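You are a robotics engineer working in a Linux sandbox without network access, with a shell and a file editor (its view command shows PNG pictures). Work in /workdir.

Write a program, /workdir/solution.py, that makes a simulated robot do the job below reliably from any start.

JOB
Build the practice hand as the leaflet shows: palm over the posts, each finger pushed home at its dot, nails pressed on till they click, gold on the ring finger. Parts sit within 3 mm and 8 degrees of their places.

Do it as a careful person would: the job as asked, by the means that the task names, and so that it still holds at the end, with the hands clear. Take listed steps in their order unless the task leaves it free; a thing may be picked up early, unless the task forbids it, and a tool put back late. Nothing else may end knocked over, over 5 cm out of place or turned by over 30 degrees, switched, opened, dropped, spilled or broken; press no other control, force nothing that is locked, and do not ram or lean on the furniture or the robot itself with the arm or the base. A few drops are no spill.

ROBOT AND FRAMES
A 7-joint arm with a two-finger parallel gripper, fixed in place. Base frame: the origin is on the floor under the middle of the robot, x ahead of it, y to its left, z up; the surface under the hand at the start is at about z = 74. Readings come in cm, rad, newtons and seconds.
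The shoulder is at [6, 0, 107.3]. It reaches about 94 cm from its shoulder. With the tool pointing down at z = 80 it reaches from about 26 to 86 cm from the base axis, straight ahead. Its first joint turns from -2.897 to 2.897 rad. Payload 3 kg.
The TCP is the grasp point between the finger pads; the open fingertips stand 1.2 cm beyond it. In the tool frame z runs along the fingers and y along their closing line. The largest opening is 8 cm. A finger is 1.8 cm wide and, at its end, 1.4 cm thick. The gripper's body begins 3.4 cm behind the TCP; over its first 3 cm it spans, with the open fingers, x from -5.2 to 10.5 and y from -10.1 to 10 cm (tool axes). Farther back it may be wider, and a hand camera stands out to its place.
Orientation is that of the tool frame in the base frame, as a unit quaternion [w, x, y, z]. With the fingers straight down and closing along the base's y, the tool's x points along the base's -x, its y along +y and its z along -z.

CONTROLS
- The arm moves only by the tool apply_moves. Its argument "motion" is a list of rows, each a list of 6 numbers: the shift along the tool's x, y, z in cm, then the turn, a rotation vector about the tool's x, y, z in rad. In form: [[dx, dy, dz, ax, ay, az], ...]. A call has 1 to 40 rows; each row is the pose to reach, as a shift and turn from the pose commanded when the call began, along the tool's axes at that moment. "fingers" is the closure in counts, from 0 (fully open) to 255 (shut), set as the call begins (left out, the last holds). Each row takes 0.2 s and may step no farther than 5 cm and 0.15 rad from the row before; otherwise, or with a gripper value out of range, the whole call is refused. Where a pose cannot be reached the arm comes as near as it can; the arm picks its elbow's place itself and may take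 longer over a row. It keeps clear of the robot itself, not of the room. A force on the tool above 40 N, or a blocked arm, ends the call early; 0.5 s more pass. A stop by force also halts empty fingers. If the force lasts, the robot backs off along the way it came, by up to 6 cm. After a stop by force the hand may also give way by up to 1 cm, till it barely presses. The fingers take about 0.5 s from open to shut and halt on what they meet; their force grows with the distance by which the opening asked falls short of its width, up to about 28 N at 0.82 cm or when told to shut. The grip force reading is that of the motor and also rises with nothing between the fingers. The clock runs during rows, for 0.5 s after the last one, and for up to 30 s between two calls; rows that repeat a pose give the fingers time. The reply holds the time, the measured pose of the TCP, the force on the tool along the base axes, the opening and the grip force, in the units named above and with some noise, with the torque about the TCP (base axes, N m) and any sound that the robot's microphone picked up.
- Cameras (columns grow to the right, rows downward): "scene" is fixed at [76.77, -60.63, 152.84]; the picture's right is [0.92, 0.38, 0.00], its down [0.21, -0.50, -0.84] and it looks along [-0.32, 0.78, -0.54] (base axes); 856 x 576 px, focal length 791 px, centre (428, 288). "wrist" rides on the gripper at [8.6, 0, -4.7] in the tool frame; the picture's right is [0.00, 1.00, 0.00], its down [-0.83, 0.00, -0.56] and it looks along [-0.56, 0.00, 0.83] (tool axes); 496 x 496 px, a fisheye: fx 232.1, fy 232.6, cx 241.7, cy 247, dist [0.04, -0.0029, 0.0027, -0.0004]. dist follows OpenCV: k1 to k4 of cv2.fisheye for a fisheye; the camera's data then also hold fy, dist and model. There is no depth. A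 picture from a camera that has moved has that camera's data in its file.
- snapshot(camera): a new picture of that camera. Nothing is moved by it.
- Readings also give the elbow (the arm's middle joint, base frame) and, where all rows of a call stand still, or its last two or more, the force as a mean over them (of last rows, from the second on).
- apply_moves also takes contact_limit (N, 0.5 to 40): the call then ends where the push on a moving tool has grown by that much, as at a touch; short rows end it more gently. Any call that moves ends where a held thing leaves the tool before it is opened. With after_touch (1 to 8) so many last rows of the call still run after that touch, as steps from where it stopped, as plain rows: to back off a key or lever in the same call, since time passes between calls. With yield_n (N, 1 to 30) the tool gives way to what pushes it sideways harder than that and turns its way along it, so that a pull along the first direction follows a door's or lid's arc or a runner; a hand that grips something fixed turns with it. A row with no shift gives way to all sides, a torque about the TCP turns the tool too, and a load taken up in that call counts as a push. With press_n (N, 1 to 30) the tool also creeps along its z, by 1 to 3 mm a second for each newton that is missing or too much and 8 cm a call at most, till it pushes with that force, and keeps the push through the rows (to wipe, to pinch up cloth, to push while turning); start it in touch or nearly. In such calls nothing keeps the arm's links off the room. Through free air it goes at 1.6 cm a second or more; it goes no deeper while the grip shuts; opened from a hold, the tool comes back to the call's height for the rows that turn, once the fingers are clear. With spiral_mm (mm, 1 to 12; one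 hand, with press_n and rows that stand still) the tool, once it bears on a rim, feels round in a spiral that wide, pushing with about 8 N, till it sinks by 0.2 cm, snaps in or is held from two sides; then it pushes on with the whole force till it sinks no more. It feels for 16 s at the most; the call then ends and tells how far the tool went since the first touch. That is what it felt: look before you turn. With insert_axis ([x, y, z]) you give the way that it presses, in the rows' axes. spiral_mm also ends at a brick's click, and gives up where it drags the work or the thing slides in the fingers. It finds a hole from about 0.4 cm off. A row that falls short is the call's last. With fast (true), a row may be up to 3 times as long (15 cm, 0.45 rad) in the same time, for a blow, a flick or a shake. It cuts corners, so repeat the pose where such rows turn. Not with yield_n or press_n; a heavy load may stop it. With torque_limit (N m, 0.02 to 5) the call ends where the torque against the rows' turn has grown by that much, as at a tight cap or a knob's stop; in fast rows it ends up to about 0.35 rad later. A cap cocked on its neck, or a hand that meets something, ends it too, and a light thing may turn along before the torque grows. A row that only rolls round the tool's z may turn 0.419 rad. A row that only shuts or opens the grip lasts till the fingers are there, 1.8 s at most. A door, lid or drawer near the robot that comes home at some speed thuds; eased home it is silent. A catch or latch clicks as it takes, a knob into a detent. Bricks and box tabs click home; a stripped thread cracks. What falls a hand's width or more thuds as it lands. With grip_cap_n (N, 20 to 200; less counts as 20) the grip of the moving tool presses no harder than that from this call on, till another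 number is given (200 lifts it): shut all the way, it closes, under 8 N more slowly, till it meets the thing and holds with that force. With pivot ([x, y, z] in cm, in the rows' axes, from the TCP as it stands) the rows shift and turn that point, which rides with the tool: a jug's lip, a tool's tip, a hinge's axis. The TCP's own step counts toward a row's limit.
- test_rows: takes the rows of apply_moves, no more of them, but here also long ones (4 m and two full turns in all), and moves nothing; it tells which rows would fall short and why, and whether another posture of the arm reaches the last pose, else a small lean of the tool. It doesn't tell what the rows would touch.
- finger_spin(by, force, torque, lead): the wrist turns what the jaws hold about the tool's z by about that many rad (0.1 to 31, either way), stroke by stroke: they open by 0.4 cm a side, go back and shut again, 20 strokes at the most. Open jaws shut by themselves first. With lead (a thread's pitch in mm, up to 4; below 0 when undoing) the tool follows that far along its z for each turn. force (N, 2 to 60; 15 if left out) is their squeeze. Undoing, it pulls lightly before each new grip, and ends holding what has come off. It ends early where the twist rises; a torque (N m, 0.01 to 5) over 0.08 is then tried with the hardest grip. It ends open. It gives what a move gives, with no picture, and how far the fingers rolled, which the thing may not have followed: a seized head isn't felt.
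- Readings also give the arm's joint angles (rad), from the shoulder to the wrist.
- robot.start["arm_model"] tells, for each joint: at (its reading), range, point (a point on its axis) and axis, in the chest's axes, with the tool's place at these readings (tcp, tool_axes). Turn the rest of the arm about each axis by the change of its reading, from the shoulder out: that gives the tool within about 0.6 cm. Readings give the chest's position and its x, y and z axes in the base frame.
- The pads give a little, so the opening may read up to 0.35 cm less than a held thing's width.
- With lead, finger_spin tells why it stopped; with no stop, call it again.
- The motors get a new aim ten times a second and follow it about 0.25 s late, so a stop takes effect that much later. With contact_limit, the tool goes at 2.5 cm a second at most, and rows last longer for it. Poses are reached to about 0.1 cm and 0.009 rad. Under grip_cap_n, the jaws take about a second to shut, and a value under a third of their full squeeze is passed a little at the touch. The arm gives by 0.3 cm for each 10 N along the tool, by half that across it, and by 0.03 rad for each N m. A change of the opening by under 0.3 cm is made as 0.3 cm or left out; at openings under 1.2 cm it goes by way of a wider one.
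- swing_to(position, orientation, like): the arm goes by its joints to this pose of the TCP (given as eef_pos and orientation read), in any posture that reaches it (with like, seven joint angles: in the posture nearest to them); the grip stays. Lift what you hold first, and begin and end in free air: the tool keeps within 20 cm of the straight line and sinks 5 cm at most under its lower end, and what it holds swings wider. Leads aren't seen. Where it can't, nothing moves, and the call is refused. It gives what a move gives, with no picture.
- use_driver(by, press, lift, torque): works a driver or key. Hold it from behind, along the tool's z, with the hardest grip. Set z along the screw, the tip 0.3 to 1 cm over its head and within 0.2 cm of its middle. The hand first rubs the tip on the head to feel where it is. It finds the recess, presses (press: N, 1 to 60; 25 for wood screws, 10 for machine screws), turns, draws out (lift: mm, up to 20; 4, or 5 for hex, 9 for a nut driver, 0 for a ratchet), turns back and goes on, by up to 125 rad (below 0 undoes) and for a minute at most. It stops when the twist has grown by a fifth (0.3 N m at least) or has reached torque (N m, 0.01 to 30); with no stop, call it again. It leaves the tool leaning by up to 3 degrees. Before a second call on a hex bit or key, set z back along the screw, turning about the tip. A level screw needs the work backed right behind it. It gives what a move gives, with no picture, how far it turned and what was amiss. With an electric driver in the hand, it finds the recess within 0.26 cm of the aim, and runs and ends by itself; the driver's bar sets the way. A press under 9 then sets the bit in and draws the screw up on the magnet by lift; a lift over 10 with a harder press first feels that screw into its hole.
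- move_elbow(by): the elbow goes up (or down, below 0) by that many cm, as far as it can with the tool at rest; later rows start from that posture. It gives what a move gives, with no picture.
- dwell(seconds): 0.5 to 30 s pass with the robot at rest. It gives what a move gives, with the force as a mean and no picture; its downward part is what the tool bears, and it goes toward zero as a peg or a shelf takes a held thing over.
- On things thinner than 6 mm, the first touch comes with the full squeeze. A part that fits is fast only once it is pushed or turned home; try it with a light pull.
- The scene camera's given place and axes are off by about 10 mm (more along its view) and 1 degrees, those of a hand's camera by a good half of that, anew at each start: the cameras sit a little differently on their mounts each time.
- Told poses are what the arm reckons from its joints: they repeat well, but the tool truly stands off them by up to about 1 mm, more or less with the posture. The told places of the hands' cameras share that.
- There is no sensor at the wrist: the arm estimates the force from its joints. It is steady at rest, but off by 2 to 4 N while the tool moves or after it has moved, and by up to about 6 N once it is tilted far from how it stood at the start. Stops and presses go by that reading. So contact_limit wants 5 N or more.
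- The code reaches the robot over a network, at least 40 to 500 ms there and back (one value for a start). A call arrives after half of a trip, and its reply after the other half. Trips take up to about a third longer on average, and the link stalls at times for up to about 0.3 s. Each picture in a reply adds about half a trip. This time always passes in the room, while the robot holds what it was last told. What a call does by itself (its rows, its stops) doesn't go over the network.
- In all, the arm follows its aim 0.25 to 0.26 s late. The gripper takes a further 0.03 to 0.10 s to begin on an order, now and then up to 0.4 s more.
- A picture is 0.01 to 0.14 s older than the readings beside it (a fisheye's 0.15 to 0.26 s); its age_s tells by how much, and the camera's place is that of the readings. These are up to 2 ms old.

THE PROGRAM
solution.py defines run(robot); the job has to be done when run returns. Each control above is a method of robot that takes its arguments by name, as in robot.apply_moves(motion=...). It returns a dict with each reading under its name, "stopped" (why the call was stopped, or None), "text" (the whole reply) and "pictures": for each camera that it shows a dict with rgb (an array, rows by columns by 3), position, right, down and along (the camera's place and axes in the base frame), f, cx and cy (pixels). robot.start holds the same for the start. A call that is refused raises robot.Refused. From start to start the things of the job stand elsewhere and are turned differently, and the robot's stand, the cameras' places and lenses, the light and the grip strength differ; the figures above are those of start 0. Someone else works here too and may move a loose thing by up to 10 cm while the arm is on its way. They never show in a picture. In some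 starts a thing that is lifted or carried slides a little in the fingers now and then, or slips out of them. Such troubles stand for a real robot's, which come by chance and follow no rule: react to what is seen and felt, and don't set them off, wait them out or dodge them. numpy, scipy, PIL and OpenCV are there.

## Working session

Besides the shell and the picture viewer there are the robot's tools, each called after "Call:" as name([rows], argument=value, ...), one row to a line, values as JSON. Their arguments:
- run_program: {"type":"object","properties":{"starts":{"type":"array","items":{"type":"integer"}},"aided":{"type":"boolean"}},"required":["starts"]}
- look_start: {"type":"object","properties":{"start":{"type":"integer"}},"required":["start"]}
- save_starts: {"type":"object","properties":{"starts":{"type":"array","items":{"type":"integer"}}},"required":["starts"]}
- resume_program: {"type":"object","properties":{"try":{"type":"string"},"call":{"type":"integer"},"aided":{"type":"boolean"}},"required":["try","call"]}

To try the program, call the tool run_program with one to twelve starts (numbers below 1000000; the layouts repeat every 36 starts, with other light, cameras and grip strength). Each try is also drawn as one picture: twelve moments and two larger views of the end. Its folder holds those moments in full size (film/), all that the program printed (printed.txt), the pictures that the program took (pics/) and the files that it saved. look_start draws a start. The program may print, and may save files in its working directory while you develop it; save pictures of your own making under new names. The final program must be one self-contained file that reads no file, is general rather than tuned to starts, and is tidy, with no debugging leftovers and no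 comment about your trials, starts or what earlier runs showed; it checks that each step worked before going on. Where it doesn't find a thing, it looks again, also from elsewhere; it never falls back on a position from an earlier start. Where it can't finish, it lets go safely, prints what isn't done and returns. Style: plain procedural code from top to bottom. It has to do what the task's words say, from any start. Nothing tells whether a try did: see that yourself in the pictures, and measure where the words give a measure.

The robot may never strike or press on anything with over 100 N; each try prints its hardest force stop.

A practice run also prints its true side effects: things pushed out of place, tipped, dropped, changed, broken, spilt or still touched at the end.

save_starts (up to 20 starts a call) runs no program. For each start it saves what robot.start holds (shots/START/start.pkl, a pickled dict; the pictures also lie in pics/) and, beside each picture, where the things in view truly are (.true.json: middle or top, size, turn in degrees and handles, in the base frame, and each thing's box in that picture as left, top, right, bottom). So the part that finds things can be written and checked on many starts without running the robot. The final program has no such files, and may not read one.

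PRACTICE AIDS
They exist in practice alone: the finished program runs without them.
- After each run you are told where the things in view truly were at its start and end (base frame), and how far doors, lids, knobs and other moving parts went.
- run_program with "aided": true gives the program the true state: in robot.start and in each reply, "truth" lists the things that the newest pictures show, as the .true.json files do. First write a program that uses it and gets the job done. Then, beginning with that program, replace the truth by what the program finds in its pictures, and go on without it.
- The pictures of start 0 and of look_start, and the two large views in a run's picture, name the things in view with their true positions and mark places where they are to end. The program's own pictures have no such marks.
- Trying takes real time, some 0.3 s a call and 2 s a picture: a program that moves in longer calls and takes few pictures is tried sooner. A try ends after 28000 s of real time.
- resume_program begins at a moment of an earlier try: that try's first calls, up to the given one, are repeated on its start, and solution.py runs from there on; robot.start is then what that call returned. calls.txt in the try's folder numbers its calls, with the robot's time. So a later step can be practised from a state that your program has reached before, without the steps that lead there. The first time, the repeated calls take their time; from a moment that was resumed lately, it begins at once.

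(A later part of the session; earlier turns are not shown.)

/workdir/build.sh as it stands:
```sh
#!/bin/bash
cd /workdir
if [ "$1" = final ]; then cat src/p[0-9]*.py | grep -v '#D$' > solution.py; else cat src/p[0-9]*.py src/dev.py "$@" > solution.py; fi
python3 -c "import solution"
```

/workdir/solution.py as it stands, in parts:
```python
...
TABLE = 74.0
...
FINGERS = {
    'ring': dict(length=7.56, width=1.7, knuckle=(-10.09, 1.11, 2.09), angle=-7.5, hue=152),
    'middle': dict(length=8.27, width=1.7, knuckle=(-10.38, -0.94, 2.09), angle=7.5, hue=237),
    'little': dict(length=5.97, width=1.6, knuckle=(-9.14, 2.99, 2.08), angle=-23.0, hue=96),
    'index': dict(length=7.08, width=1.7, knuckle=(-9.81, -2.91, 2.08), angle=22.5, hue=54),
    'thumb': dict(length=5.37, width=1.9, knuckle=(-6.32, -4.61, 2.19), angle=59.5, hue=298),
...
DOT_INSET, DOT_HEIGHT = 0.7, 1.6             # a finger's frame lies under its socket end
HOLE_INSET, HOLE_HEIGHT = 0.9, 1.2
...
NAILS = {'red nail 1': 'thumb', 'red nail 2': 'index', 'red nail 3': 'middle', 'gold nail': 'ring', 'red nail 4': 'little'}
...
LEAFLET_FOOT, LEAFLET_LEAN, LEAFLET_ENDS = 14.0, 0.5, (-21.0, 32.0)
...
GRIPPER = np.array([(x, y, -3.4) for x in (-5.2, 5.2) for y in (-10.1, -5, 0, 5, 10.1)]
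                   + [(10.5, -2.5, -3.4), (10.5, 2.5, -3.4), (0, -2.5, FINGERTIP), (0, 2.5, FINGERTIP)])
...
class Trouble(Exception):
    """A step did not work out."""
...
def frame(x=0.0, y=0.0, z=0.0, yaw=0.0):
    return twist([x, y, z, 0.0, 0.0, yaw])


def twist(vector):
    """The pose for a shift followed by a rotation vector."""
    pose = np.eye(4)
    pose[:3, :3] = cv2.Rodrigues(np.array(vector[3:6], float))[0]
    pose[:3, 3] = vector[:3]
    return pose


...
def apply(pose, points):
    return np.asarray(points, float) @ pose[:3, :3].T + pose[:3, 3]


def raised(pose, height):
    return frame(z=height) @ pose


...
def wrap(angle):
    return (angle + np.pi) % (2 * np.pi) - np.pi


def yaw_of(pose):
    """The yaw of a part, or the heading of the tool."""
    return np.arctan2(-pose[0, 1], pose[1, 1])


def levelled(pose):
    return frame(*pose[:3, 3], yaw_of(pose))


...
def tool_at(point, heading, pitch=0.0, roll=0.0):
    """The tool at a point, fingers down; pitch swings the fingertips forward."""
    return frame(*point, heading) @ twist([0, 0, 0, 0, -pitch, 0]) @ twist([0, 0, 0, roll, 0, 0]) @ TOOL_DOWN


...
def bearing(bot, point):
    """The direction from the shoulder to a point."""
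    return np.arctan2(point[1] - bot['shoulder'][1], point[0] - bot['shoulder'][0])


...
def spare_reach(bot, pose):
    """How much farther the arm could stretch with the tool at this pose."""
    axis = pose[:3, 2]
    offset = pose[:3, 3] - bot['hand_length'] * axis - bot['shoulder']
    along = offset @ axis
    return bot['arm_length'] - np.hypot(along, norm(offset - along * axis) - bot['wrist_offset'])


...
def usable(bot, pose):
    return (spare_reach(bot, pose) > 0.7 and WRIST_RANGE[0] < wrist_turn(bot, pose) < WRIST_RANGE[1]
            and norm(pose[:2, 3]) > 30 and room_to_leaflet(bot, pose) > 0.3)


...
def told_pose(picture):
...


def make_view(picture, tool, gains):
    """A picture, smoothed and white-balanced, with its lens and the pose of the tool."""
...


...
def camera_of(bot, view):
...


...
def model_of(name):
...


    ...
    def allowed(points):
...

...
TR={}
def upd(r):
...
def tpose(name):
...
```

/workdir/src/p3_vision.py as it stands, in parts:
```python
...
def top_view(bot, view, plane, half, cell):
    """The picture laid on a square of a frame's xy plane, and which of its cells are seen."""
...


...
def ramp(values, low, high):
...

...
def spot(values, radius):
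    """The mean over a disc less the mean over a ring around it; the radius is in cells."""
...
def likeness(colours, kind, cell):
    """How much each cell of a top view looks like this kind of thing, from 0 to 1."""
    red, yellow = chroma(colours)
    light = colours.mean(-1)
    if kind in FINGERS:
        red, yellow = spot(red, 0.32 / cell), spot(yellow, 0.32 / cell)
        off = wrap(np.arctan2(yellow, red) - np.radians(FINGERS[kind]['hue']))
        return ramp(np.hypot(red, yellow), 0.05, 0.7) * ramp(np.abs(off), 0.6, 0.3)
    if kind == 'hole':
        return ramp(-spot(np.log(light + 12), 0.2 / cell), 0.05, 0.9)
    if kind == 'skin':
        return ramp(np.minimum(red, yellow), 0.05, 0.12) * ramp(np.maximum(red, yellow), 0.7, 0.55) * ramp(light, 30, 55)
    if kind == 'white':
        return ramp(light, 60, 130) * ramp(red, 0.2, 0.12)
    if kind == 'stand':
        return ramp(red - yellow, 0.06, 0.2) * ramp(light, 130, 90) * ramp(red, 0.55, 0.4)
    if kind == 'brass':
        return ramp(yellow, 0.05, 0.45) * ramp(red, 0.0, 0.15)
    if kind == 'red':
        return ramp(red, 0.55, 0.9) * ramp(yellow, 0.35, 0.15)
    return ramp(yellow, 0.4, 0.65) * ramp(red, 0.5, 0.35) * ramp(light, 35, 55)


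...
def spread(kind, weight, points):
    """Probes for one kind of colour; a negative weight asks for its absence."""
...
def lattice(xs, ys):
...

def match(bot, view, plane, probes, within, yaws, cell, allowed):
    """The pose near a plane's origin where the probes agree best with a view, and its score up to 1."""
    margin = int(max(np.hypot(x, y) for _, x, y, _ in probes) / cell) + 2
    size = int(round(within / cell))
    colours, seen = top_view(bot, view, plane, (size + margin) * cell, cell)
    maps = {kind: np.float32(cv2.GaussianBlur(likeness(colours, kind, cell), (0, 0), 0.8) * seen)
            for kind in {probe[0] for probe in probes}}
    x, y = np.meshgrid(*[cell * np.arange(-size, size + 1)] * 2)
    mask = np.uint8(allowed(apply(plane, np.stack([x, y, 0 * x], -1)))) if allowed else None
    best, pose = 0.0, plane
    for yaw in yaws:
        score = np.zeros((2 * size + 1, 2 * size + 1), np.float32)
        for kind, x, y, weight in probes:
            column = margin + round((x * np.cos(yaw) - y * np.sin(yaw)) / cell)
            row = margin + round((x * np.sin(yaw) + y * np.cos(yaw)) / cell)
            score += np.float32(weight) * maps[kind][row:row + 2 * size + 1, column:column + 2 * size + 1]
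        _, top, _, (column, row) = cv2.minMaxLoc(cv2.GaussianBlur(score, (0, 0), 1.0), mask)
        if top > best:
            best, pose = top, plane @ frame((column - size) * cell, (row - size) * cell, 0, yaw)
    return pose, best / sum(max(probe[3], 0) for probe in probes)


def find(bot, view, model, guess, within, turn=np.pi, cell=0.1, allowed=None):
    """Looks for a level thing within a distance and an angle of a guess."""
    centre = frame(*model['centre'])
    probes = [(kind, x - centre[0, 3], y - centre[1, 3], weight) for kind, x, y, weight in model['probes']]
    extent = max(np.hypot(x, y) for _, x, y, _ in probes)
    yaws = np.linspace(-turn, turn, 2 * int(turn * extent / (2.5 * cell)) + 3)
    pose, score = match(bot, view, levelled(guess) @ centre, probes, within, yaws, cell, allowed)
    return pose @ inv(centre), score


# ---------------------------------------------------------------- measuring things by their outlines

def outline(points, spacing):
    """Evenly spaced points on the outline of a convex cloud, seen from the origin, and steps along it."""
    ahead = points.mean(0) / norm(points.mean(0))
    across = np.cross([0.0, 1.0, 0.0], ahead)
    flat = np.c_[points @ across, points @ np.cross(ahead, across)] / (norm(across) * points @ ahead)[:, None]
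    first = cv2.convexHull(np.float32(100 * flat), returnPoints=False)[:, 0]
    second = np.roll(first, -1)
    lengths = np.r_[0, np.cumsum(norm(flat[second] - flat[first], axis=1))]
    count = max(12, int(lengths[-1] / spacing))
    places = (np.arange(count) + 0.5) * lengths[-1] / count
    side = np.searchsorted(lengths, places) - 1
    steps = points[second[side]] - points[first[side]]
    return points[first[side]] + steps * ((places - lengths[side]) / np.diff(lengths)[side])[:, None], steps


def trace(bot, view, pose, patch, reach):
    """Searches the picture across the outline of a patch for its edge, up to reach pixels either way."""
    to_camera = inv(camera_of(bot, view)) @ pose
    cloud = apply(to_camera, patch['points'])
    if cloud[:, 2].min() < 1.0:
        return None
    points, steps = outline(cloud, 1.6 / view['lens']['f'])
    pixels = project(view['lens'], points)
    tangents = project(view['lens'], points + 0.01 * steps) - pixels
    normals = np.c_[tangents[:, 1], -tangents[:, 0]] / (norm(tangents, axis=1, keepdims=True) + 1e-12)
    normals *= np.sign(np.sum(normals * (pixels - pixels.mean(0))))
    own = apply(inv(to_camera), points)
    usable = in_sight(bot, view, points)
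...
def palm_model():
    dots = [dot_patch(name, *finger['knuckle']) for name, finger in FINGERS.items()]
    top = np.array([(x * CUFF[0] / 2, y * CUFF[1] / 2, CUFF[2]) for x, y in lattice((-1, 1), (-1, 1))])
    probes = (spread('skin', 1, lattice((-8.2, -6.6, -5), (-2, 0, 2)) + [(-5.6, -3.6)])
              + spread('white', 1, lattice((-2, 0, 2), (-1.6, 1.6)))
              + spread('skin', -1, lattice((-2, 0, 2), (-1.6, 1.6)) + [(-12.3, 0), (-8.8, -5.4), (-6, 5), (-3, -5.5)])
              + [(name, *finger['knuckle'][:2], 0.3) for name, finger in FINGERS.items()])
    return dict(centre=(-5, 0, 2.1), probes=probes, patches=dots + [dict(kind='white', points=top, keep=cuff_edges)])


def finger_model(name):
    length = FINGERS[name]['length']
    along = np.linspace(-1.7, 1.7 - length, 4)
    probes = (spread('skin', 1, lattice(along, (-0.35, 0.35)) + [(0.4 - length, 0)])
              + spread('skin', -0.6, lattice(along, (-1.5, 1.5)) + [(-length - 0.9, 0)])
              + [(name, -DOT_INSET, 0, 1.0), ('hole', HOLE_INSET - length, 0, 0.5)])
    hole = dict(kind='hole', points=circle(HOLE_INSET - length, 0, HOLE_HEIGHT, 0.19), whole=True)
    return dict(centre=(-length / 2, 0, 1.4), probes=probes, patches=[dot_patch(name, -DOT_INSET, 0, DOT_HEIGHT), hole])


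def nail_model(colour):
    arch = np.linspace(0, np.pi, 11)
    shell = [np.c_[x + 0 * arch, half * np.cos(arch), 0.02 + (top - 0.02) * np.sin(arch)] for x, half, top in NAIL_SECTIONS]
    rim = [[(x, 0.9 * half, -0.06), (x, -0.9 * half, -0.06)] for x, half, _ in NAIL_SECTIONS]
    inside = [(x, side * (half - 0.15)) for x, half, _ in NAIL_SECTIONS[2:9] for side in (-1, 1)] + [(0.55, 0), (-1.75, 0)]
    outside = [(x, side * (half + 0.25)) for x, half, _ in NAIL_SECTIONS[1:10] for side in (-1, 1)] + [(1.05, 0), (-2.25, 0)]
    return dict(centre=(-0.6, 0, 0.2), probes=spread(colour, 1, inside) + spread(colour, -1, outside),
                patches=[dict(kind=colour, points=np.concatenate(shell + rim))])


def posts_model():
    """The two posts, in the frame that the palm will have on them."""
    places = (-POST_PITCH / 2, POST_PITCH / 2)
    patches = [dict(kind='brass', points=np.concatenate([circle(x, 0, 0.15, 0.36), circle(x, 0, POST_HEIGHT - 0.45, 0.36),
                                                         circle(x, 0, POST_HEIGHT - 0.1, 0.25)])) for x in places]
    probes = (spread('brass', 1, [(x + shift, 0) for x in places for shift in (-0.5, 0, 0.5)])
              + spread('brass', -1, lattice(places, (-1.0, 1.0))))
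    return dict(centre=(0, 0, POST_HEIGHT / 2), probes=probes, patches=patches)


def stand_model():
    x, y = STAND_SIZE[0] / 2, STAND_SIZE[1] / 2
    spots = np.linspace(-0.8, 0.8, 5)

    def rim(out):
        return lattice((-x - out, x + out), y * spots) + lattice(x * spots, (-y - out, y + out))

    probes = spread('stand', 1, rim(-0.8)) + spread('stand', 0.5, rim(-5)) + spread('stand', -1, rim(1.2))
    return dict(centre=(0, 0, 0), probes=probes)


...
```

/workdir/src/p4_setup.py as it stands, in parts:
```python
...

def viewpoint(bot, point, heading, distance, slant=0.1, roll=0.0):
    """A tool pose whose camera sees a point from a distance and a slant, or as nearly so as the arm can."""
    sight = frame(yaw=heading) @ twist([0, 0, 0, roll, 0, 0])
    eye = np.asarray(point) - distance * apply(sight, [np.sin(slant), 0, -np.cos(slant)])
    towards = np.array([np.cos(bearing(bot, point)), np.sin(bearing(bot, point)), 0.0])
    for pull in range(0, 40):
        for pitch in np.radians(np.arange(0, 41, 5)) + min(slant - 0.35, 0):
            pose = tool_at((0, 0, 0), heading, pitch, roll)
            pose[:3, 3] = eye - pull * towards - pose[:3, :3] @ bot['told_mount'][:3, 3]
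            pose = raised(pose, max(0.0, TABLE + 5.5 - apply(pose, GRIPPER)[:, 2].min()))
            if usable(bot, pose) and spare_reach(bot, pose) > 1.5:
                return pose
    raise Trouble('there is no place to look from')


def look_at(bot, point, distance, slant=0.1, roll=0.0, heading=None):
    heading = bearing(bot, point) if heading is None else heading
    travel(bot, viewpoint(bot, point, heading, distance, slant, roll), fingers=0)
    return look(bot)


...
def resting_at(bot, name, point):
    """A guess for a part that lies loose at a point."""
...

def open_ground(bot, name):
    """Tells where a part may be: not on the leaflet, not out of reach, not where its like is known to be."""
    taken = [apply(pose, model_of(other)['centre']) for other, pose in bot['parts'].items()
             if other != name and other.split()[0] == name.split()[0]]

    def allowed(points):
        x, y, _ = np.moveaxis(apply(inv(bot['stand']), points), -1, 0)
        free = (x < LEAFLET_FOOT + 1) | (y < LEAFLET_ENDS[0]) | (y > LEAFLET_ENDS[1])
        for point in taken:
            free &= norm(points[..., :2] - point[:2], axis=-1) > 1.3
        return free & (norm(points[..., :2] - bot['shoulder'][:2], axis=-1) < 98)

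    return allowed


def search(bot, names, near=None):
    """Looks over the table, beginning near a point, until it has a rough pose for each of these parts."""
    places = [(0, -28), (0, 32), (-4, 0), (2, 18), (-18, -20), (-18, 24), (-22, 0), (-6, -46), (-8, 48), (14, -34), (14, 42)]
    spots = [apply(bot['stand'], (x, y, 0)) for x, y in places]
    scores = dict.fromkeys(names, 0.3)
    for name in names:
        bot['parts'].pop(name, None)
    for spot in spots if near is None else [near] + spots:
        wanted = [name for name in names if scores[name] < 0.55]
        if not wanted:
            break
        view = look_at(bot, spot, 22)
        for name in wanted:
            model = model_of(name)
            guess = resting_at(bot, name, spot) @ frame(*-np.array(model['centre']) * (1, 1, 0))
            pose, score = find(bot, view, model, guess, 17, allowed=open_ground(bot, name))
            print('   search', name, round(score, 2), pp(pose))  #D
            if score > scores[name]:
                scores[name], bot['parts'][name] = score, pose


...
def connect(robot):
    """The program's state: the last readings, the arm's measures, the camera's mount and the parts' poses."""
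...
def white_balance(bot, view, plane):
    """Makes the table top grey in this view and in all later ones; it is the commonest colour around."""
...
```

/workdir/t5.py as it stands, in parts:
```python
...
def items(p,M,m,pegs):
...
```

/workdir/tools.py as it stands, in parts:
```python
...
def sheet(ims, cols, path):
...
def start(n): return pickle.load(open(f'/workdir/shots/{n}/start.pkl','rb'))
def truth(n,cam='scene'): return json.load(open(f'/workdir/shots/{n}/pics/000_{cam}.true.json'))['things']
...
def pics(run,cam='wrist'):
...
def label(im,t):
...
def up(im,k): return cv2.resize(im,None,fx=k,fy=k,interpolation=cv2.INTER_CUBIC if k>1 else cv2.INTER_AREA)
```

```bash
cd /workdir; head -120 runs/012_start24/printed.txt | cut -c1-210
```

```text
stand 0.8 (42.23 41.14 75.30 | 46.3) err (-0.24 -0.41 0.00 | 0.3)
stand 0.84 (42.01 40.90 75.30 | 48.6) err (-0.57 -0.43 0.00 | 2.6)
   search palm 0.79 (61.70 26.58 74.60 | 41.1)
   inspect palm 0.86 (61.85 26.71 74.60 | 41.1)
   inspect palm 0.87 (61.77 26.65 74.60 | 41.1)
   inspected palm 0.88 (61.73 26.75 74.75 | 41.5) err (-0.31 -0.10 0.15 | 0.5)
calib 0 0.85 0.98 (61.67 26.71 74.66 | 41.4 lean 0.5 -0.5)
calib 0 0.85 0.97 (61.74 26.73 74.79 | 41.2 lean 0.2 0.3)
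calib 0 0.82 0.96 (61.78 26.69 74.93 | 41.3 lean -0.2 -1.0)
calib 0 0.87 0.97 (61.70 26.69 74.70 | 41.5 lean -0.0 0.3)
calib -60 0.86 0.94 (61.45 27.13 74.76 | 41.1)
calib 0 0.84 1.0 (61.68 26.72 74.70 | 41.2 lean 0.5 -0.1)
calib 60 0.86 0.93 (62.13 26.74 74.71 | 41.6 lean 0.5 -0.2)
calib 120 0.8 0.96 (62.35 27.11 74.72 | 41.2 lean 0.6 -0.6)
mount [ 0.424  0.278  0.234 -0.    -0.008 -0.003] rms [np.float64(0.15), np.float64(0.27), np.float64(0.24), np.float64(0.35), np.float64(0.34), np.float64(0.16), np.float64(0.25), np.float64(0.15)]
   search red nail 1 0.69 (60.47 10.80 75.70 | 42.9)
   search red nail 2 0.65 (63.22 13.13 75.70 | 34.3)
   search red nail 3 0.62 (65.67 15.40 75.70 | 42.9)
   search gold nail 0.67 (68.57 17.90 75.70 | 42.9)
   search red nail 4 0.58 (70.39 19.53 75.70 | -154.3)
   search ring 0.49 (17.77 69.21 74.60 | 42.7)
   search middle 0.5 (23.13 61.84 74.60 | 33.7)
   search little 0.5 (24.50 57.91 74.60 | 29.4)
   search index 0.47 (27.77 54.00 74.60 | 22.5)
   search thumb 0.56 (19.69 64.44 74.60 | 31.3)
   search ring 0.5 (52.79 21.56 74.60 | 155.6)
   search middle 0.45 (54.25 18.77 74.60 | -112.5)
   search little 0.45 (52.26 22.86 74.60 | -139.6)
   search index 0.43 (55.79 17.74 74.60 | -138.2)
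   search ring 0.49 (17.77 69.21 74.60 | 42.7)
   search middle 0.51 (23.13 61.84 74.60 | 33.7)
   search little 0.5 (24.40 57.81 74.60 | 29.4)
   search index 0.47 (27.67 54.00 74.60 | 22.5)
   search ring 0.34 (53.34 20.84 75.30 | -143.4)
   search middle 0.33 (21.33 48.80 75.30 | -146.2)
   search little 0.37 (24.28 57.34 75.30 | 55.1)
   search index 0.35 (27.61 53.65 75.30 | 41.8)
   search ring 0.38 (17.61 69.34 74.60 | 48.8)
   search middle 0.46 (22.99 61.97 74.60 | 42.2)
   search little 0.45 (24.13 58.00 74.60 | 47.8)
   search index 0.43 (27.52 54.07 74.60 | 32.1)
   search ring 0.46 (53.29 21.93 74.60 | 155.6)
   search middle 0.42 (54.93 19.21 74.60 | -106.9)
   search little 0.45 (52.84 23.38 74.60 | -143.3)
   search index 0.37 (56.24 18.33 74.60 | -154.3)
   search ring 0.42 (27.86 54.36 74.60 | 30.5)
   search middle 0.41 (28.35 54.29 74.60 | 28.1)
   search little 0.49 (24.40 58.13 74.60 | 36.7)
   search index 0.5 (27.60 54.26 74.60 | 28.9)
   search ring 0.21 (14.73 33.58 74.60 | -64.1)
   search middle 0.2 (12.77 36.55 74.60 | -56.3)
   search little 0.22 (11.67 40.11 74.60 | 113.9)
   search index 0.23 (14.71 33.79 74.60 | -64.3)
   search ring 0.35 (58.23 23.60 74.60 | 64.1)
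   search middle 0.35 (58.44 24.23 74.60 | 64.7)
   search little 0.36 (59.37 20.58 74.60 | 36.7)
   search index 0.37 (55.79 18.00 74.60 | -106.1)
   search ring 0.53 (18.16 69.13 74.60 | 30.5)
   search middle 0.41 (11.25 64.98 74.60 | -149.1)
   search little 0.43 (13.40 66.08 74.60 | -146.9)
   search index 0.43 (12.40 65.53 74.60 | -147.9)
   search ring 0.05 (68.00 21.24 74.60 | -180.0)
   search middle 0.05 (67.35 21.24 74.60 | -180.0)
   search little 0.05 (69.60 21.24 74.60 | -180.0)
   search index 0.05 (68.54 21.24 74.60 | -180.0)
   search ring 0.23 (9.48 93.57 74.60 | 45.8)
   search middle 0.23 (9.86 93.98 74.60 | 45.0)
   search little 0.23 (3.73 87.55 74.60 | -132.2)
   search index 0.24 (8.74 92.86 74.60 | 45.0)
===== the palm 52 119.2
   inspect palm 0.86 (61.91 27.10 74.67 | 41.4)
   inspect palm 0.85 (61.98 27.03 74.67 | 41.4)
   inspected palm 0.95 (61.91 27.13 74.63 | 41.5) err (0.08 0.08 0.03 | 0.5)
posts 0.35 0.38 (44.24 48.81 75.30 | 55.9) err (3.94 -0.95 0.00 | 8.9)
stand 0.82 (37.56 38.79 75.30 | 49.7) err (-0.13 -0.47 0.00 | 2.7)
stand 0.82 (37.55 38.78 75.30 | 47.1) err (-0.14 -0.47 0.00 | 0.1)
posts 0.76 0.83 (41.97 45.95 75.30 | 46.9) err (0.02 0.02 0.00 | -0.1)
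   plan palm cost 0.0 turn 0 (0.30 0.00 2.30 | -0.0) 0
   confirm palm 0.88 (-0.05 0.01 0.00 | -0.2)
   gripped palm 5.18 (-0.02 0.04 -0.00 | -0.0 lean -0.0 0.1)
   in hand palm 0.37 (-0.26 -0.22 -0.11 | -1.9 lean -10.5 -1.5)
      #80 {'contact_limit': 8} [42.19, 46.16, 78.66] F [2.5, 0.7, -0.4] w 5.18 stopped in row 19: the force on the tool changed by as much as was asked; the commanded pose now lies on the row's line, as far alo
      #82 {'contact_limit': 6} [42.19, 46.17, 78.59] F [1.1, -1.4, -1.2] w 5.18 stopped in row 3: the force on the tool changed by as much as was asked; the commanded pose now lies on the row's line, as far alo
   set down palm (-0.01 -0.01 0.01 | 0.1 lean 0.1 0.7)
   inspect palm 0.86 (42.04 45.89 75.30 | 46.9)
   inspect palm 0.77 (42.11 45.96 75.30 | 46.9)
   inspected palm 0.96 (41.95 45.99 75.32 | 47.4) err (0.06 0.07 0.02 | 0.4)
===== the ring finger 90 177.6
   inspect ring 0.72 (17.91 69.10 74.60 | 36.6)
   inspect ring 0.44 (17.89 69.21 74.60 | 42.7)
   inspected ring 1.0 (17.89 69.10 74.70 | 36.8 lean -0.0 -3.1) err (0.07 0.05 0.10 | 0.8 lean -0.0 -3.1)
   plan ring cost 0.0 turn 0 (-4.08 0.00 1.55 | -0.0) 0
   confirm ring 0.69 (0.17 -0.02 0.00 | -0.7)
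   gripped ring 1.49 (0.02 0.06 -0.00 | 0.2 lean -0.0 0.2)
   in hand ring 0.53 (0.28 0.27 0.00 | 1.5)
      #102 {'contact_limit': 5} [28.07, 34.04, 77.03] F [1.3, -1.5, 1.9] w 1.49 stopped in row 6: the force on the tool changed by as much as was asked; the commanded pose now lies on the row's line, as far alo
      #103 {'contact_limit': 5} [28.1, 34.03, 76.98] F [0.9, -1.3, 1.7] w 1.49 stopped in row 3: the force on the tool changed by as much as was asked; the commanded pose now lies on the row's line, as far alon
      #104 {'contact_limit': 5} [28.13, 33.87, 76.81] F [0.7, -1.3, 1.7] w 1.49 stopped in row 5: the force on the tool changed by as much as was asked; the commanded pose now lies on the row's line, as far alo
   set down ring (-0.06 -0.11 -0.05 | -0.4 lean 0.1 -0.1)
   hand 0.72 0.99 (41.89 46.07 75.35 | 47.4) err (0.08 0.17 0.05 | 0.4)
   finger ring 0.72 0.97 (-3.39 -0.42 0.01 | -1.5)
   confirm ring 1.0 (0.03 0.05 0.00 | -0.2)
   gripped ring 1.46 (0.02 0.04 -0.04 | -0.1 lean -0.1 -0.1)
   pushed ring 0.04 (0.11 -0.01 0.02 | -0.1) [-1.6, -1.9, -0.4]
   hand 0.78 0.87 (42.00 46.10 75.30 | 47.2) err (0.03 0.12 0.00 | 0.2)
   finger ring 0.72 0.99 (0.01 0.01 0.02 | 0.0)
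===== the middle finger 122 233.3
   inspect middle 0.66 (23.26 61.80 74.60 | 28.1)
   inspect middle 0.54 (23.14 61.97 74.60 | 39.4)
   inspected middle 0.86 (23.06 61.79 74.61 | 33.6) err (0.01 0.03 0.01 | 0.6)
   plan middle cost 0.0 turn 0 (-4.43 0.00 1.55 | -0.0) 0
   confirm middle 1.0 (-0.04 0.09 0.00 | 0.0)
   gripped middle 1.51 (0.04 0.00 0.04 | -0.3 lean -0.3 0.0)
      #131 {} [28.42, 37.28, 81.6] F [-0.6, -0.9, 0.4] w 0.0 stopped in row 12: the held thing left the tool; the commanded pose is now the measured one 
Trying again: the arm did not get where it was sent (stopped in row 12: the held thing left the tool; the commanded pose is now the measured one)
   inspect middle 0.44 (37.00 37.92 75.30 | -0.3)
   inspect middle 0.48 (36.70 38.22 75.30 | 8.1)
   inspected middle 0.59 (36.53 37.85 75.84 | -2.1 lean 0.1 -5.6) err (-0.43 -9.81 0.54 | -48.1 lean 0.1 -5.6)
   plan middle cost 0.0 turn 0 (-4.43 0.00 1.55 | -0.0) 0
   confirm middle 0.42 (0.10 -0.01 -0.00 | 1.7)
```

```bash
cd /workdir && python3 -c "
from tools import *
P=pics('012_start24')
print([p['file'].split('_')[0] for p in P])
"; grep -n snapshot runs/012_start24/calls.txt | cut -d: -f1 | tr '\n' ' '; ls runs/012_start24
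```

```text
['000', '002', '004', '007', '010', '012', '014', '017', '019', '021', '024', '026', '029', '031', '034', '037', '040', '043', '045', '048', '051', '054', '056', '059', '062', '065', '068', '071', '073', '075', '078', '080', '082', '084', '087', '089', '091', '093', '098', '110', '112', '115', '117', '119', '124', '133', '135', '138', '147', '149', '151', '153', '156', '163', '166', '168', '171', '173', '176', '182', '184', '187', '193', '195', '198', '204', '206', '208', '215', '217', '219', '226', '228', '230', '237', '239', '241']
2 4 6 8 10 12 14 16 18 20 22 24 26 28 30 32 34 36 38 40 42 44 46 48 50 52 54 56 58 60 62 64 66 68 70 72 74 78 88 90 92 94 96 100 108 110 112 120 122 124 126 128 135 137 139 142 144 146 152 154 156 162 164 166 172 174 176 182 184 186 192 194 196 202 204 206 calls.txt
film
film.png
pics
printed.txt
solution.py
state_122.pkl
state_52.pkl
state_90.pkl
```

```bash
cd /workdir && python3 -c "
from tools import *
P={int(p['file'].split('_')[0]):p for p in pics('012_start24')}
sheet([label(up(P[k]['rgb'],0.8),k) for k in (37,98,115,117,124,133,149,163,166)],3,'tmp/a.png')
"
```

```text
(no output)
```

View /workdir/tmp/a.png

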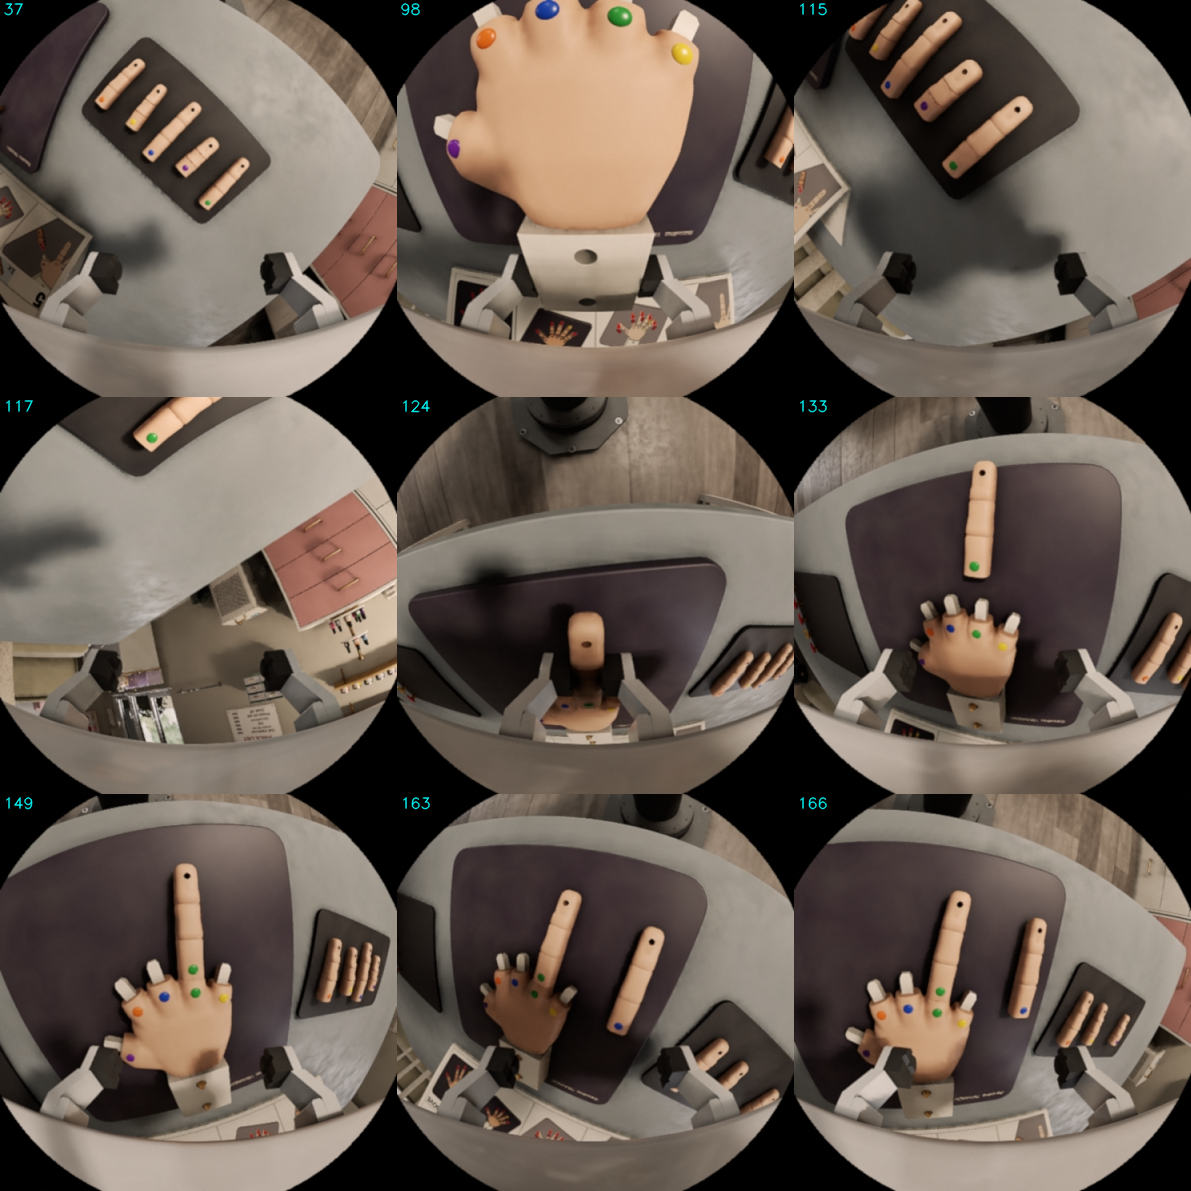

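```bash
cd /workdir && python3 - <<'E'
s=open('src/p3_vision.py').read()
a=s.index('def match('); b=s.index('# ---------------------------------------------------------------- measuring things')
s=s[:a]+'''def find(bot, view, model, guess, within, turn=np.pi, cell=0.1, allowed=None):
    """Looks for a level thing within a distance and an angle of a guess. Gives its pose and a score up to 1.

    The model's groups of probes must all agree. Only cells that suit its very first probe are tried.
    """
    first, x0, y0, _ = model['probes'][0][0]
    anchor = frame(x0, y0, model['centre'][2])
    plane = levelled(guess) @ anchor
    extent = max(np.hypot(x - x0, y - y0) for group in model['probes'] for _, x, y, _ in group)
    margin, size = int(extent / cell) + 2, int(round(within / cell))
    colours, seen = top_view(bot, view, plane, (size + margin) * cell, cell)
    maps = {kind: cv2.GaussianBlur(np.float32(likeness(colours, kind, cell) * seen), (0, 0), 1.0)
            for kind in {probe[0] for group in model['probes'] for probe in group}}
    rows, columns = np.nonzero(maps[first][margin:-margin, margin:-margin] > 0.15)
    rows, columns = rows[:, None], columns[:, None]
    yaws = np.linspace(-turn, turn, 2 * int(turn * extent / (2.5 * cell)) + 3)
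    cos, sin = np.cos(yaws), np.sin(yaws)
    scores = np.ones((len(rows), len(yaws)), np.float32)
    for group in model['probes']:
        total = sum(np.float32(weight) * maps[kind][rows + margin + np.rint(((x - x0) * sin + (y - y0) * cos) / cell).astype(int),
                                                    columns + margin + np.rint(((x - x0) * cos - (y - y0) * sin) / cell).astype(int)]
                    for kind, x, y, weight in group)
        scores *= np.maximum(total, 0) / sum(max(probe[3], 0) for probe in group)
    xs, ys, yaws = np.broadcast_arrays((columns - size) * cell, (rows - size) * cell, yaws)
    good = scores > 0.1
    xs, ys, yaws, scores = xs[good], ys[good], yaws[good], scores[good]
    if allowed:
        middle = (model['centre'][0] - x0 + 1j * (model['centre'][1] - y0)) * np.exp(1j * yaws) + xs + 1j * ys
        scores = scores * allowed(apply(plane, np.c_[middle.real, middle.imag, 0 * xs]))
    if not scores.any():
        return guess, 0.0
    best = np.argmax(scores)
    turns = wrap(yaws - yaws[best])
    weights = ramp(scores / scores[best], 0.9, 1) * (np.hypot(xs - xs[best], ys - ys[best]) < 6 * cell) * (np.abs(turns) < 0.4)
    x, y, more = (np.average(values, weights=weights) for values in (xs, ys, turns))
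    return plane @ frame(x, y, 0, yaws[best] + more) @ inv(anchor), float(scores[best])


'''+s[b:]
s=s.replace("return ramp(np.hypot(red, yellow), 0.05, 0.7) * ramp(np.abs(off), 0.6, 0.3)","return ramp(np.hypot(red, yellow), 0.06, 0.3) * ramp(np.abs(off), 0.55, 0.3)")
s=s.replace("return ramp(-spot(np.log(light + 12), 0.2 / cell), 0.05, 0.9)","return ramp(-spot(np.log(light + 12), 0.2 / cell), 0.05, 0.5)")
a=s.index("    probes = (spread('skin', 1, lattice((-8.2"); b=s.index("    return dict(centre=(-5, 0, 2.1)")
s=s[:a]+'''    probes = [[('blue', 0, 0, 0)], ]
'''+s[b:]
s=s.replace('''    probes = [[('blue', 0, 0, 0)], ]
''','''    probes = [spread('skin', 1, [(-6.6, 0), (-5.6, -3.6)] + lattice((-8.2, -5), (-2, 0, 2)))
              + spread('white', 1, lattice((-2, 0, 2), (-1.6, 1.6)))
              + spread('skin', -1, lattice((-2, 0, 2), (-1.6, 1.6)) + [(-12.3, 0), (-8.8, -5.4), (-6, 5), (-3, -5.5)])
              + [(name, *finger['knuckle'][:2], 0.3) for name, finger in FINGERS.items()]]
''')
a=s.index("    probes = (spread('skin', 1, lattice(along"); b=s.index("    hole = dict(kind='hole'")
s=s[:a]+'''    probes = [[(name, -DOT_INSET, 0, 1.0)],
              spread('skin', 1, lattice(along, (-0.35, 0.35)) + [(0.4 - length, 0)])
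              + spread('skin', -0.8, lattice(along, (-1.4, 1.4)) + [(-length - 0.9, 0)]) + [('hole', HOLE_INSET - length, 0, 0.25)]]
'''+s[b:]
s=s.replace('''    return dict(centre=(-0.6, 0, 0.2), probes=spread(colour, 1, inside) + spread(colour, -1, outside),
''','''    return dict(centre=(-0.6, 0, 0.2), probes=[spread(colour, 1, [(-0.6, 0)] + inside) + spread(colour, -1, outside)],
''')
s=s.replace('''    probes = (spread('brass', 1, [(x + shift, 0) for x in places for shift in (-0.5, 0, 0.5)])
              + spread('brass', -1, lattice(places, (-1.0, 1.0))))
''','''    probes = [spread('brass', 1, [(x + shift, 0) for shift in (0, -0.5, 0.5)]) + spread('brass', -0.5, [(x, -1.0), (x, 1.0)])
              for x in places]
''')
s=s.replace("    probes = spread('stand', 1, rim(-0.8)) + spread('stand', 0.5, rim(-5)) + spread('stand', -1, rim(1.2))\n","    probes = [spread('stand', 0.5, [(-6.0, -9.0)] + rim(-5)) + spread('stand', 1, rim(-0.8)) + spread('stand', -1, rim(1.2))]\n")
open('src/p3_vision.py','w').write(s)
E
./build.sh; cat > t12.py <<'E'
from tools import *
from solution import *
import time,sys
cal=pickle.load(open('tmp/cal.pkl','rb')); print(type(cal), cal.keys() if hasattr(cal,'keys') else len(cal)); print(cal[24] if 24 in cal else '')
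E
python3 t12.py
```

```text
<class 'dict'> dict_keys([27, 24, 6])
[ 0.341  0.28   0.297  0.002 -0.005  0.002 -0.132  0.059 -0.014 -0.     0.     0.004  0.045  0.186  0.169  0.031  0.146  0.164  0.03   0.197  0.174 -0.013  0.206  0.18  -0.082  0.235  0.332  0.049]
```

```bash
cd /workdir && python3 - <<'E'
s=open('src/p4_setup.py').read()
a=s.index('def viewpoint('); b=s.index('def look_at(')
s=s[:a]+'''def viewpoint(bot, point, heading, distance, slant=0.1, roll=0.0):
    """A tool pose whose camera sees a point from a distance and a slant, or as nearly so as the arm can."""
    sight = frame(yaw=heading) @ twist([0, 0, 0, roll, 0, 0])
    eye = np.asarray(point) - distance * apply(sight, [np.sin(slant), 0, -np.cos(slant)])
    towards = np.array([np.cos(bearing(bot, point)), np.sin(bearing(bot, point)), 0.0])
    for pull, more_pitch in sorted(lattice(range(-15, 40), range(0, 41, 5)), key=lambda way: abs(way[0]) + way[1] / 6):
        pose = tool_at((0, 0, 0), heading, np.radians(more_pitch) + min(slant - 0.35, 0), roll)
        pose[:3, 3] = eye - pull * towards - pose[:3, :3] @ bot['told_mount'][:3, 3]
        pose = raised(pose, max(0.0, TABLE + 5.5 - apply(pose, GRIPPER)[:, 2].min()))
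        seen = apply(inv(pose @ bot['told_mount']), point)
        if seen[2] > np.cos(0.62) * norm(seen) and usable(bot, pose) and spare_reach(bot, pose) > 1.5:
            return pose
    raise Trouble('there is no place to look from')


'''+s[b:]
a=s.index('def open_ground('); b=s.index('def search(')
s=s[:a]+'''def open_ground(bot, name):
    """Tells where the middle of a part may be: not on the leaflet, not out of reach, not where another part is."""
    def allowed(points):
        x, y, _ = apply(inv(bot['stand']), points).T
        free = (x < LEAFLET_FOOT + 1) | (y < LEAFLET_ENDS[0]) | (y > LEAFLET_ENDS[1])
        for other, pose in bot['parts'].items():
            x, y, _ = apply(inv(pose), points).T
            if other != name and name in NAILS and other in NAILS:
                free &= np.hypot(x + 0.6, y) > 1.3
            elif other != name and name in FINGERS and other in FINGERS:
                free &= np.hypot(x - np.clip(x, -FINGERS[other]['length'], 0), y) > 1.2
            elif name in FINGERS and other == 'palm':
                free &= np.hypot(x + 6.5, y + 0.3) > 4.6
        return free & (norm(points[:, :2] - bot['shoulder'][:2], axis=1) < 98)

    return allowed


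'''+s[b:]
open('src/p4_setup.py','w').write(s)
E
./build.sh; cat > t12.py <<'E'
from tools import *
from solution import *
import time,sys
cal=pickle.load(open('tmp/cal.pkl','rb'))
for n in (27,24,6):
    s=start(n)
    class R: start=s
    bot=connect(R); TR.clear()
    for c in ('scene','wrist'): upd(dict(truth=truth(n,c)))
    bot['stand']=tpose('stand'); bot['mount']=bot['told_mount']@twist(cal[n][:6]); bot['parts']['palm']=tpose('palm')
    v=make_view(s['pictures']['wrist'],bot['tool'],np.ones(3)); v['opening']=8; white_balance(bot,v,bot['stand'])
    nails=sorted([k for k in TR if 'nail' in k],key=lambda k:norm(TR[k]['centre'][:2]))
    for p in pics('005_start%d'%n)[::2]:
        v=make_view(p,told_pose(p)@inv(bot['told_mount']),bot['gains']); v['opening']=8; cam=camera_of(bot,v)
        out=''; t=time.time()
        for name,key in [(k,k) for k in ['palm']+list(FINGERS)]+[('gold nail',nails[3]),('red nail 1',None)]:
            M=model_of(name); spot_=cam[:3,3]+cam[:3,2]*8; 
            g=resting_at(bot,name,spot_)@frame(*-np.array(M['centre'])*(1,1,0))
            f,sc=find(bot,v,M,g,17,allowed=open_ground(bot,name))
            if sc<.12: continue
            T=tpose(key) if key else min((tpose(k) for k in nails),key=lambda T:norm(T[:3,3]-f[:3,3]))
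            e=inv(T)@f; ok=norm(apply(e,M['centre'])[:2]-M['centre'][:2])<1
            out+=' %s %.2f%s'%(name[:3],sc,'(%.0f@%.0f)'%(np.degrees(yaw_of(e)),norm(cam[:3,3]-apply(T,M['centre']))) if ok else ' FALSE')
        print(n,p['file'][:3],out,'%.1fs'%(time.time()-t))
E
python3 t12.py
```

```text
27 000  pal 0.42 FALSE ind 0.15 FALSE 2.6s
27 005  pal 0.99(-1@25) rin 0.19 FALSE mid 0.22 FALSE thu 0.19 FALSE gol 0.67(180@27) red 0.76(-177@28) 1.7s
27 009  pal 0.99(-1@14) rin 0.27 FALSE mid 0.22 FALSE thu 0.14 FALSE gol 0.68(-4@17) red 0.77(1@18) 1.8s
27 014  pal 0.99(-0@15) rin 0.16 FALSE mid 0.22 FALSE ind 0.13 FALSE thu 0.22 FALSE gol 0.71(174@20) red 0.69(5@24) 1.7s
27 019  pal 1.00(0@15) rin 0.20 FALSE mid 0.32 FALSE lit 0.14 FALSE ind 0.22 FALSE thu 0.23 FALSE gol 0.54(-10@21) red 0.76(13@27) 1.9s
27 024  pal 0.99(-1@21) rin 0.19 FALSE mid 0.23 FALSE ind 0.13 FALSE thu 0.20 FALSE gol 0.70(177@25) red 0.73(-165@25) 1.9s
27 029  pal 0.99(-1@13) rin 0.21 FALSE mid 0.18 FALSE lit 0.16 FALSE thu 0.12 FALSE gol 0.79(-1@12) red 0.88(-1@13) 1.9s
27 033  pal 1.00(-1@14) rin 0.23 FALSE mid 0.18 FALSE thu 0.12 FALSE gol 0.73(177@17) red 0.80(-1@17) 1.7s
27 038  pal 0.99(-1@14) rin 0.25 FALSE mid 0.28 FALSE lit 0.18 FALSE ind 0.13 FALSE gol 0.58(4@17) red 0.79(-176@19) 1.9s
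27 044  pal 0.34 FALSE rin 0.15 FALSE lit 0.29 FALSE gol 0.66(-1@14) red 0.89(-1@8) 1.2s
27 049  pal 0.39 FALSE rin 0.13 FALSE gol 0.81(6@14) red 0.81(2@12) 1.1s
27 054  pal 0.46 FALSE rin 0.25 FALSE lit 0.25 FALSE gol 0.84(4@12) red 0.89(-0@9) 1.5s
27 061  pal 0.38 FALSE ind 0.12 FALSE 1.1s
27 066  pal 0.41 FALSE mid 0.17 FALSE lit 0.20 FALSE ind 0.48 FALSE gol 0.21 FALSE 1.1s
27 071  pal 0.31 FALSE lit 0.17 FALSE ind 0.14 FALSE gol 0.18 FALSE 1.1s
27 077  pal 0.44 FALSE rin 0.81(2@24) mid 0.73(0@23) lit 0.76(-4@23) ind 0.76(-5@24) thu 0.78(3@23) 1.7s
27 081  pal 0.44 FALSE rin 0.29 FALSE mid 0.19(-3@11) lit 0.80(-10@14) ind 0.33 FALSE thu 0.75(-0@10) gol 0.14 FALSE 1.5s
27 086  pal 0.42 FALSE mid 0.55(3@11) lit 0.73(-3@10) ind 0.37 FALSE thu 0.72(14@13) gol 0.12 FALSE 1.8s
27 091  pal 0.56 FALSE mid 0.39 FALSE lit 0.56(20@16) ind 0.66(10@12) gol 0.16 FALSE 1.9s
27 096  pal 0.55 FALSE rin 0.65(7@14) mid 0.65(0@11) lit 0.82(-3@12) ind 0.80(-5@14) thu 0.76(2@12) gol 0.14 FALSE 1.6s
27 101  pal 0.50 FALSE rin 0.75(5@19) mid 0.83(1@14) lit 0.95(1@13) ind 0.95(-1@13) thu 0.73(7@16) gol 0.13 FALSE 1.7s
24 000  pal 0.44 FALSE lit 0.32(6@38) ind 0.27(3@37) 1.7s
24 004  pal 0.99(0@25) rin 0.19 FALSE mid 0.21 FALSE lit 0.17 FALSE ind 0.15 FALSE gol 0.72(-2@29) red 0.62(163@27) 1.7s
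24 009  pal 0.98(-1@14) rin 0.16 FALSE mid 0.19 FALSE red 0.75(-4@18) 2.5s
24 014  pal 0.99(-1@13) rin 0.17 FALSE mid 0.20 FALSE lit 0.13 FALSE ind 0.13 FALSE gol 0.61(-8@21) red 0.74(-3@21) 1.8s
24 019  pal 0.98(-1@13) rin 0.18 FALSE mid 0.20 FALSE thu 0.16 FALSE gol 0.25(-17@20) red 0.79(11@23) 1.7s
24 023  pal 0.99(-1@19) rin 0.19 FALSE mid 0.21 FALSE lit 0.15 FALSE ind 0.13 FALSE gol 0.76(-5@26) red 0.75(-169@25) 2.6s
24 028  pal 0.99(0@15) rin 0.23 FALSE mid 0.20 FALSE ind 0.13 FALSE thu 0.20 FALSE gol 0.83(1@14) red 0.83(-1@13) 1.8s
24 033  pal 0.91(-0@14) rin 0.18 FALSE mid 0.20 FALSE ind 0.12 FALSE thu 0.13 FALSE gol 0.78(-3@17) red 0.75(-5@17) 2.4s
24 038  pal 0.96(-0@14) rin 0.18 FALSE mid 0.19 FALSE thu 0.17 FALSE gol 0.65(0@15) red 0.80(7@20) 1.4s
24 044  pal 0.61(1@15) rin 0.18 FALSE mid 0.27 FALSE lit 0.17 FALSE ind 0.20 FALSE thu 0.45 FALSE gol 0.69(179@14) red 0.87(1@8) 1.2s
24 049  pal 0.62(2@21) rin 0.21 FALSE lit 0.26 FALSE ind 0.16 FALSE thu 0.47 FALSE gol 0.83(4@14) red 0.80(-171@16) 1.6s
24 053  pal 0.69(1@17) rin 0.18 FALSE mid 0.25 FALSE lit 0.14 FALSE ind 0.19 FALSE thu 0.43 FALSE gol 0.86(2@12) red 0.86(4@10) 1.4s
24 061  pal 0.32 FALSE ind 0.13 FALSE 0.9s
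24 065  pal 0.42 FALSE mid 0.13 FALSE lit 0.23 FALSE ind 0.42 FALSE gol 0.19 FALSE 0.9s
24 070  pal 0.27 FALSE lit 0.14 FALSE ind 0.13 FALSE 1.0s
24 076  pal 0.47 FALSE rin 0.53(6@24) mid 0.56(3@22) lit 0.59(-6@23) ind 0.57(-6@24) thu 0.50(10@23) 1.9s
24 081  pal 0.45 FALSE mid 0.31(-2@11) lit 0.73(-16@13) ind 0.35 FALSE thu 0.64(6@10) gol 0.12 FALSE 1.3s
24 085  pal 0.36 FALSE mid 0.36(5@11) lit 0.61(0@10) ind 0.34 FALSE thu 0.56(21@13) 1.2s
24 090  pal 0.60 FALSE mid 0.38 FALSE lit 0.45(25@15) ind 0.44(13@11) thu 0.39 FALSE gol 0.17 FALSE 1.7s
24 095  pal 0.55 FALSE rin 0.51(11@14) mid 0.58(1@11) lit 0.80(-2@11) ind 0.60(-10@14) thu 0.72(3@12) gol 0.12 FALSE 1.9s
24 100  pal 0.51 FALSE rin 0.44(13@19) mid 0.74(3@14) lit 0.66(2@13) ind 0.70(-0@13) thu 0.57(15@16) 1.6s
6 000  pal 0.41 FALSE 1.2s
6 005  pal 0.98(-1@26) rin 0.19 FALSE mid 0.22 FALSE lit 0.15 FALSE ind 0.14 FALSE gol 0.79(175@31) red 0.61(-153@28) 1.6s
6 010  pal 0.93(-0@15) rin 0.17 FALSE mid 0.20 FALSE ind 0.14 FALSE red 0.71(-2@20) 2.2s
6 015  pal 0.97(-1@14) rin 0.17 FALSE mid 0.24 FALSE lit 0.14 FALSE ind 0.12 FALSE gol 0.19(67@22) red 0.64(149@23) 2.3s
6 020  pal 0.97(-1@14) rin 0.23 FALSE mid 0.19 FALSE gol 0.63(-4@21) red 0.73(11@24) 1.9s
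6 025  pal 0.98(-1@21) rin 0.18 FALSE mid 0.21 FALSE lit 0.14 FALSE ind 0.12 FALSE gol 0.71(-2@27) red 0.58(-150@26) 2.6s
6 030  pal 0.97(-1@16) rin 0.21 FALSE mid 0.21 FALSE ind 0.16 FALSE thu 0.23 FALSE gol 0.79(-3@15) red 0.84(-2@14) 2.3s
6 035  pal 0.90(-1@15) rin 0.20 FALSE mid 0.21 FALSE ind 0.14 FALSE thu 0.13 FALSE gol 0.81(-4@18) red 0.73(-2@18) 3.1s
6 040  pal 0.92(-1@15) rin 0.15 FALSE mid 0.18 FALSE ind 0.13 FALSE thu 0.16 FALSE gol 0.65(-3@14) red 0.82(-2@14) 2.2s
6 046  pal 0.63(-0@16) rin 0.18 FALSE mid 0.26 FALSE lit 0.15 FALSE ind 0.27 FALSE thu 0.42 FALSE gol 0.71(-2@15) red 0.87(-2@8) 1.6s
6 051  pal 0.58 FALSE rin 0.21 FALSE thu 0.58 FALSE gol 0.83(3@15) red 0.75(-9@13) 1.7s
6 056  pal 0.64(1@18) rin 0.19 FALSE mid 0.24 FALSE ind 0.15 FALSE thu 0.43 FALSE gol 0.79(1@13) red 0.86(1@11) 1.6s
6 064  pal 0.47 FALSE lit 0.36 FALSE ind 0.42 FALSE 1.1s
6 069  pal 0.41 FALSE mid 0.15 FALSE lit 0.13 FALSE ind 0.36 FALSE gol 0.14 FALSE 0.8s
6 074  pal 0.31 FALSE 0.8s
6 080  pal 0.48 FALSE rin 0.73(3@25) mid 0.70(-0@23) lit 0.73(-3@24) ind 0.54(-5@25) thu 0.78(2@24) 1.6s
6 085  pal 0.45 FALSE mid 0.29(-2@12) lit 0.77(-11@14) ind 0.31 FALSE thu 0.78(-1@11) gol 0.12 FALSE 1.6s
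6 090  pal 0.43 FALSE mid 0.55(0@12) lit 0.78(-2@11) ind 0.27 FALSE thu 0.75(11@14) 1.6s
6 095  pal 0.57 FALSE mid 0.34 FALSE lit 0.51(26@17) ind 0.72(9@13) thu 0.31 FALSE gol 0.16 FALSE 1.8s
6 100  pal 0.56 FALSE rin 0.60(10@15) mid 0.71(0@12) lit 0.71(-2@12) ind 0.70(-8@14) thu 0.74(4@13) 1.5s
6 104  pal 0.51 FALSE rin 0.69(9@20) mid 0.89(1@15) lit 0.93(1@14) ind 0.91(-1@14) thu 0.74(8@17) gol 0.13 FALSE 1.8s
```

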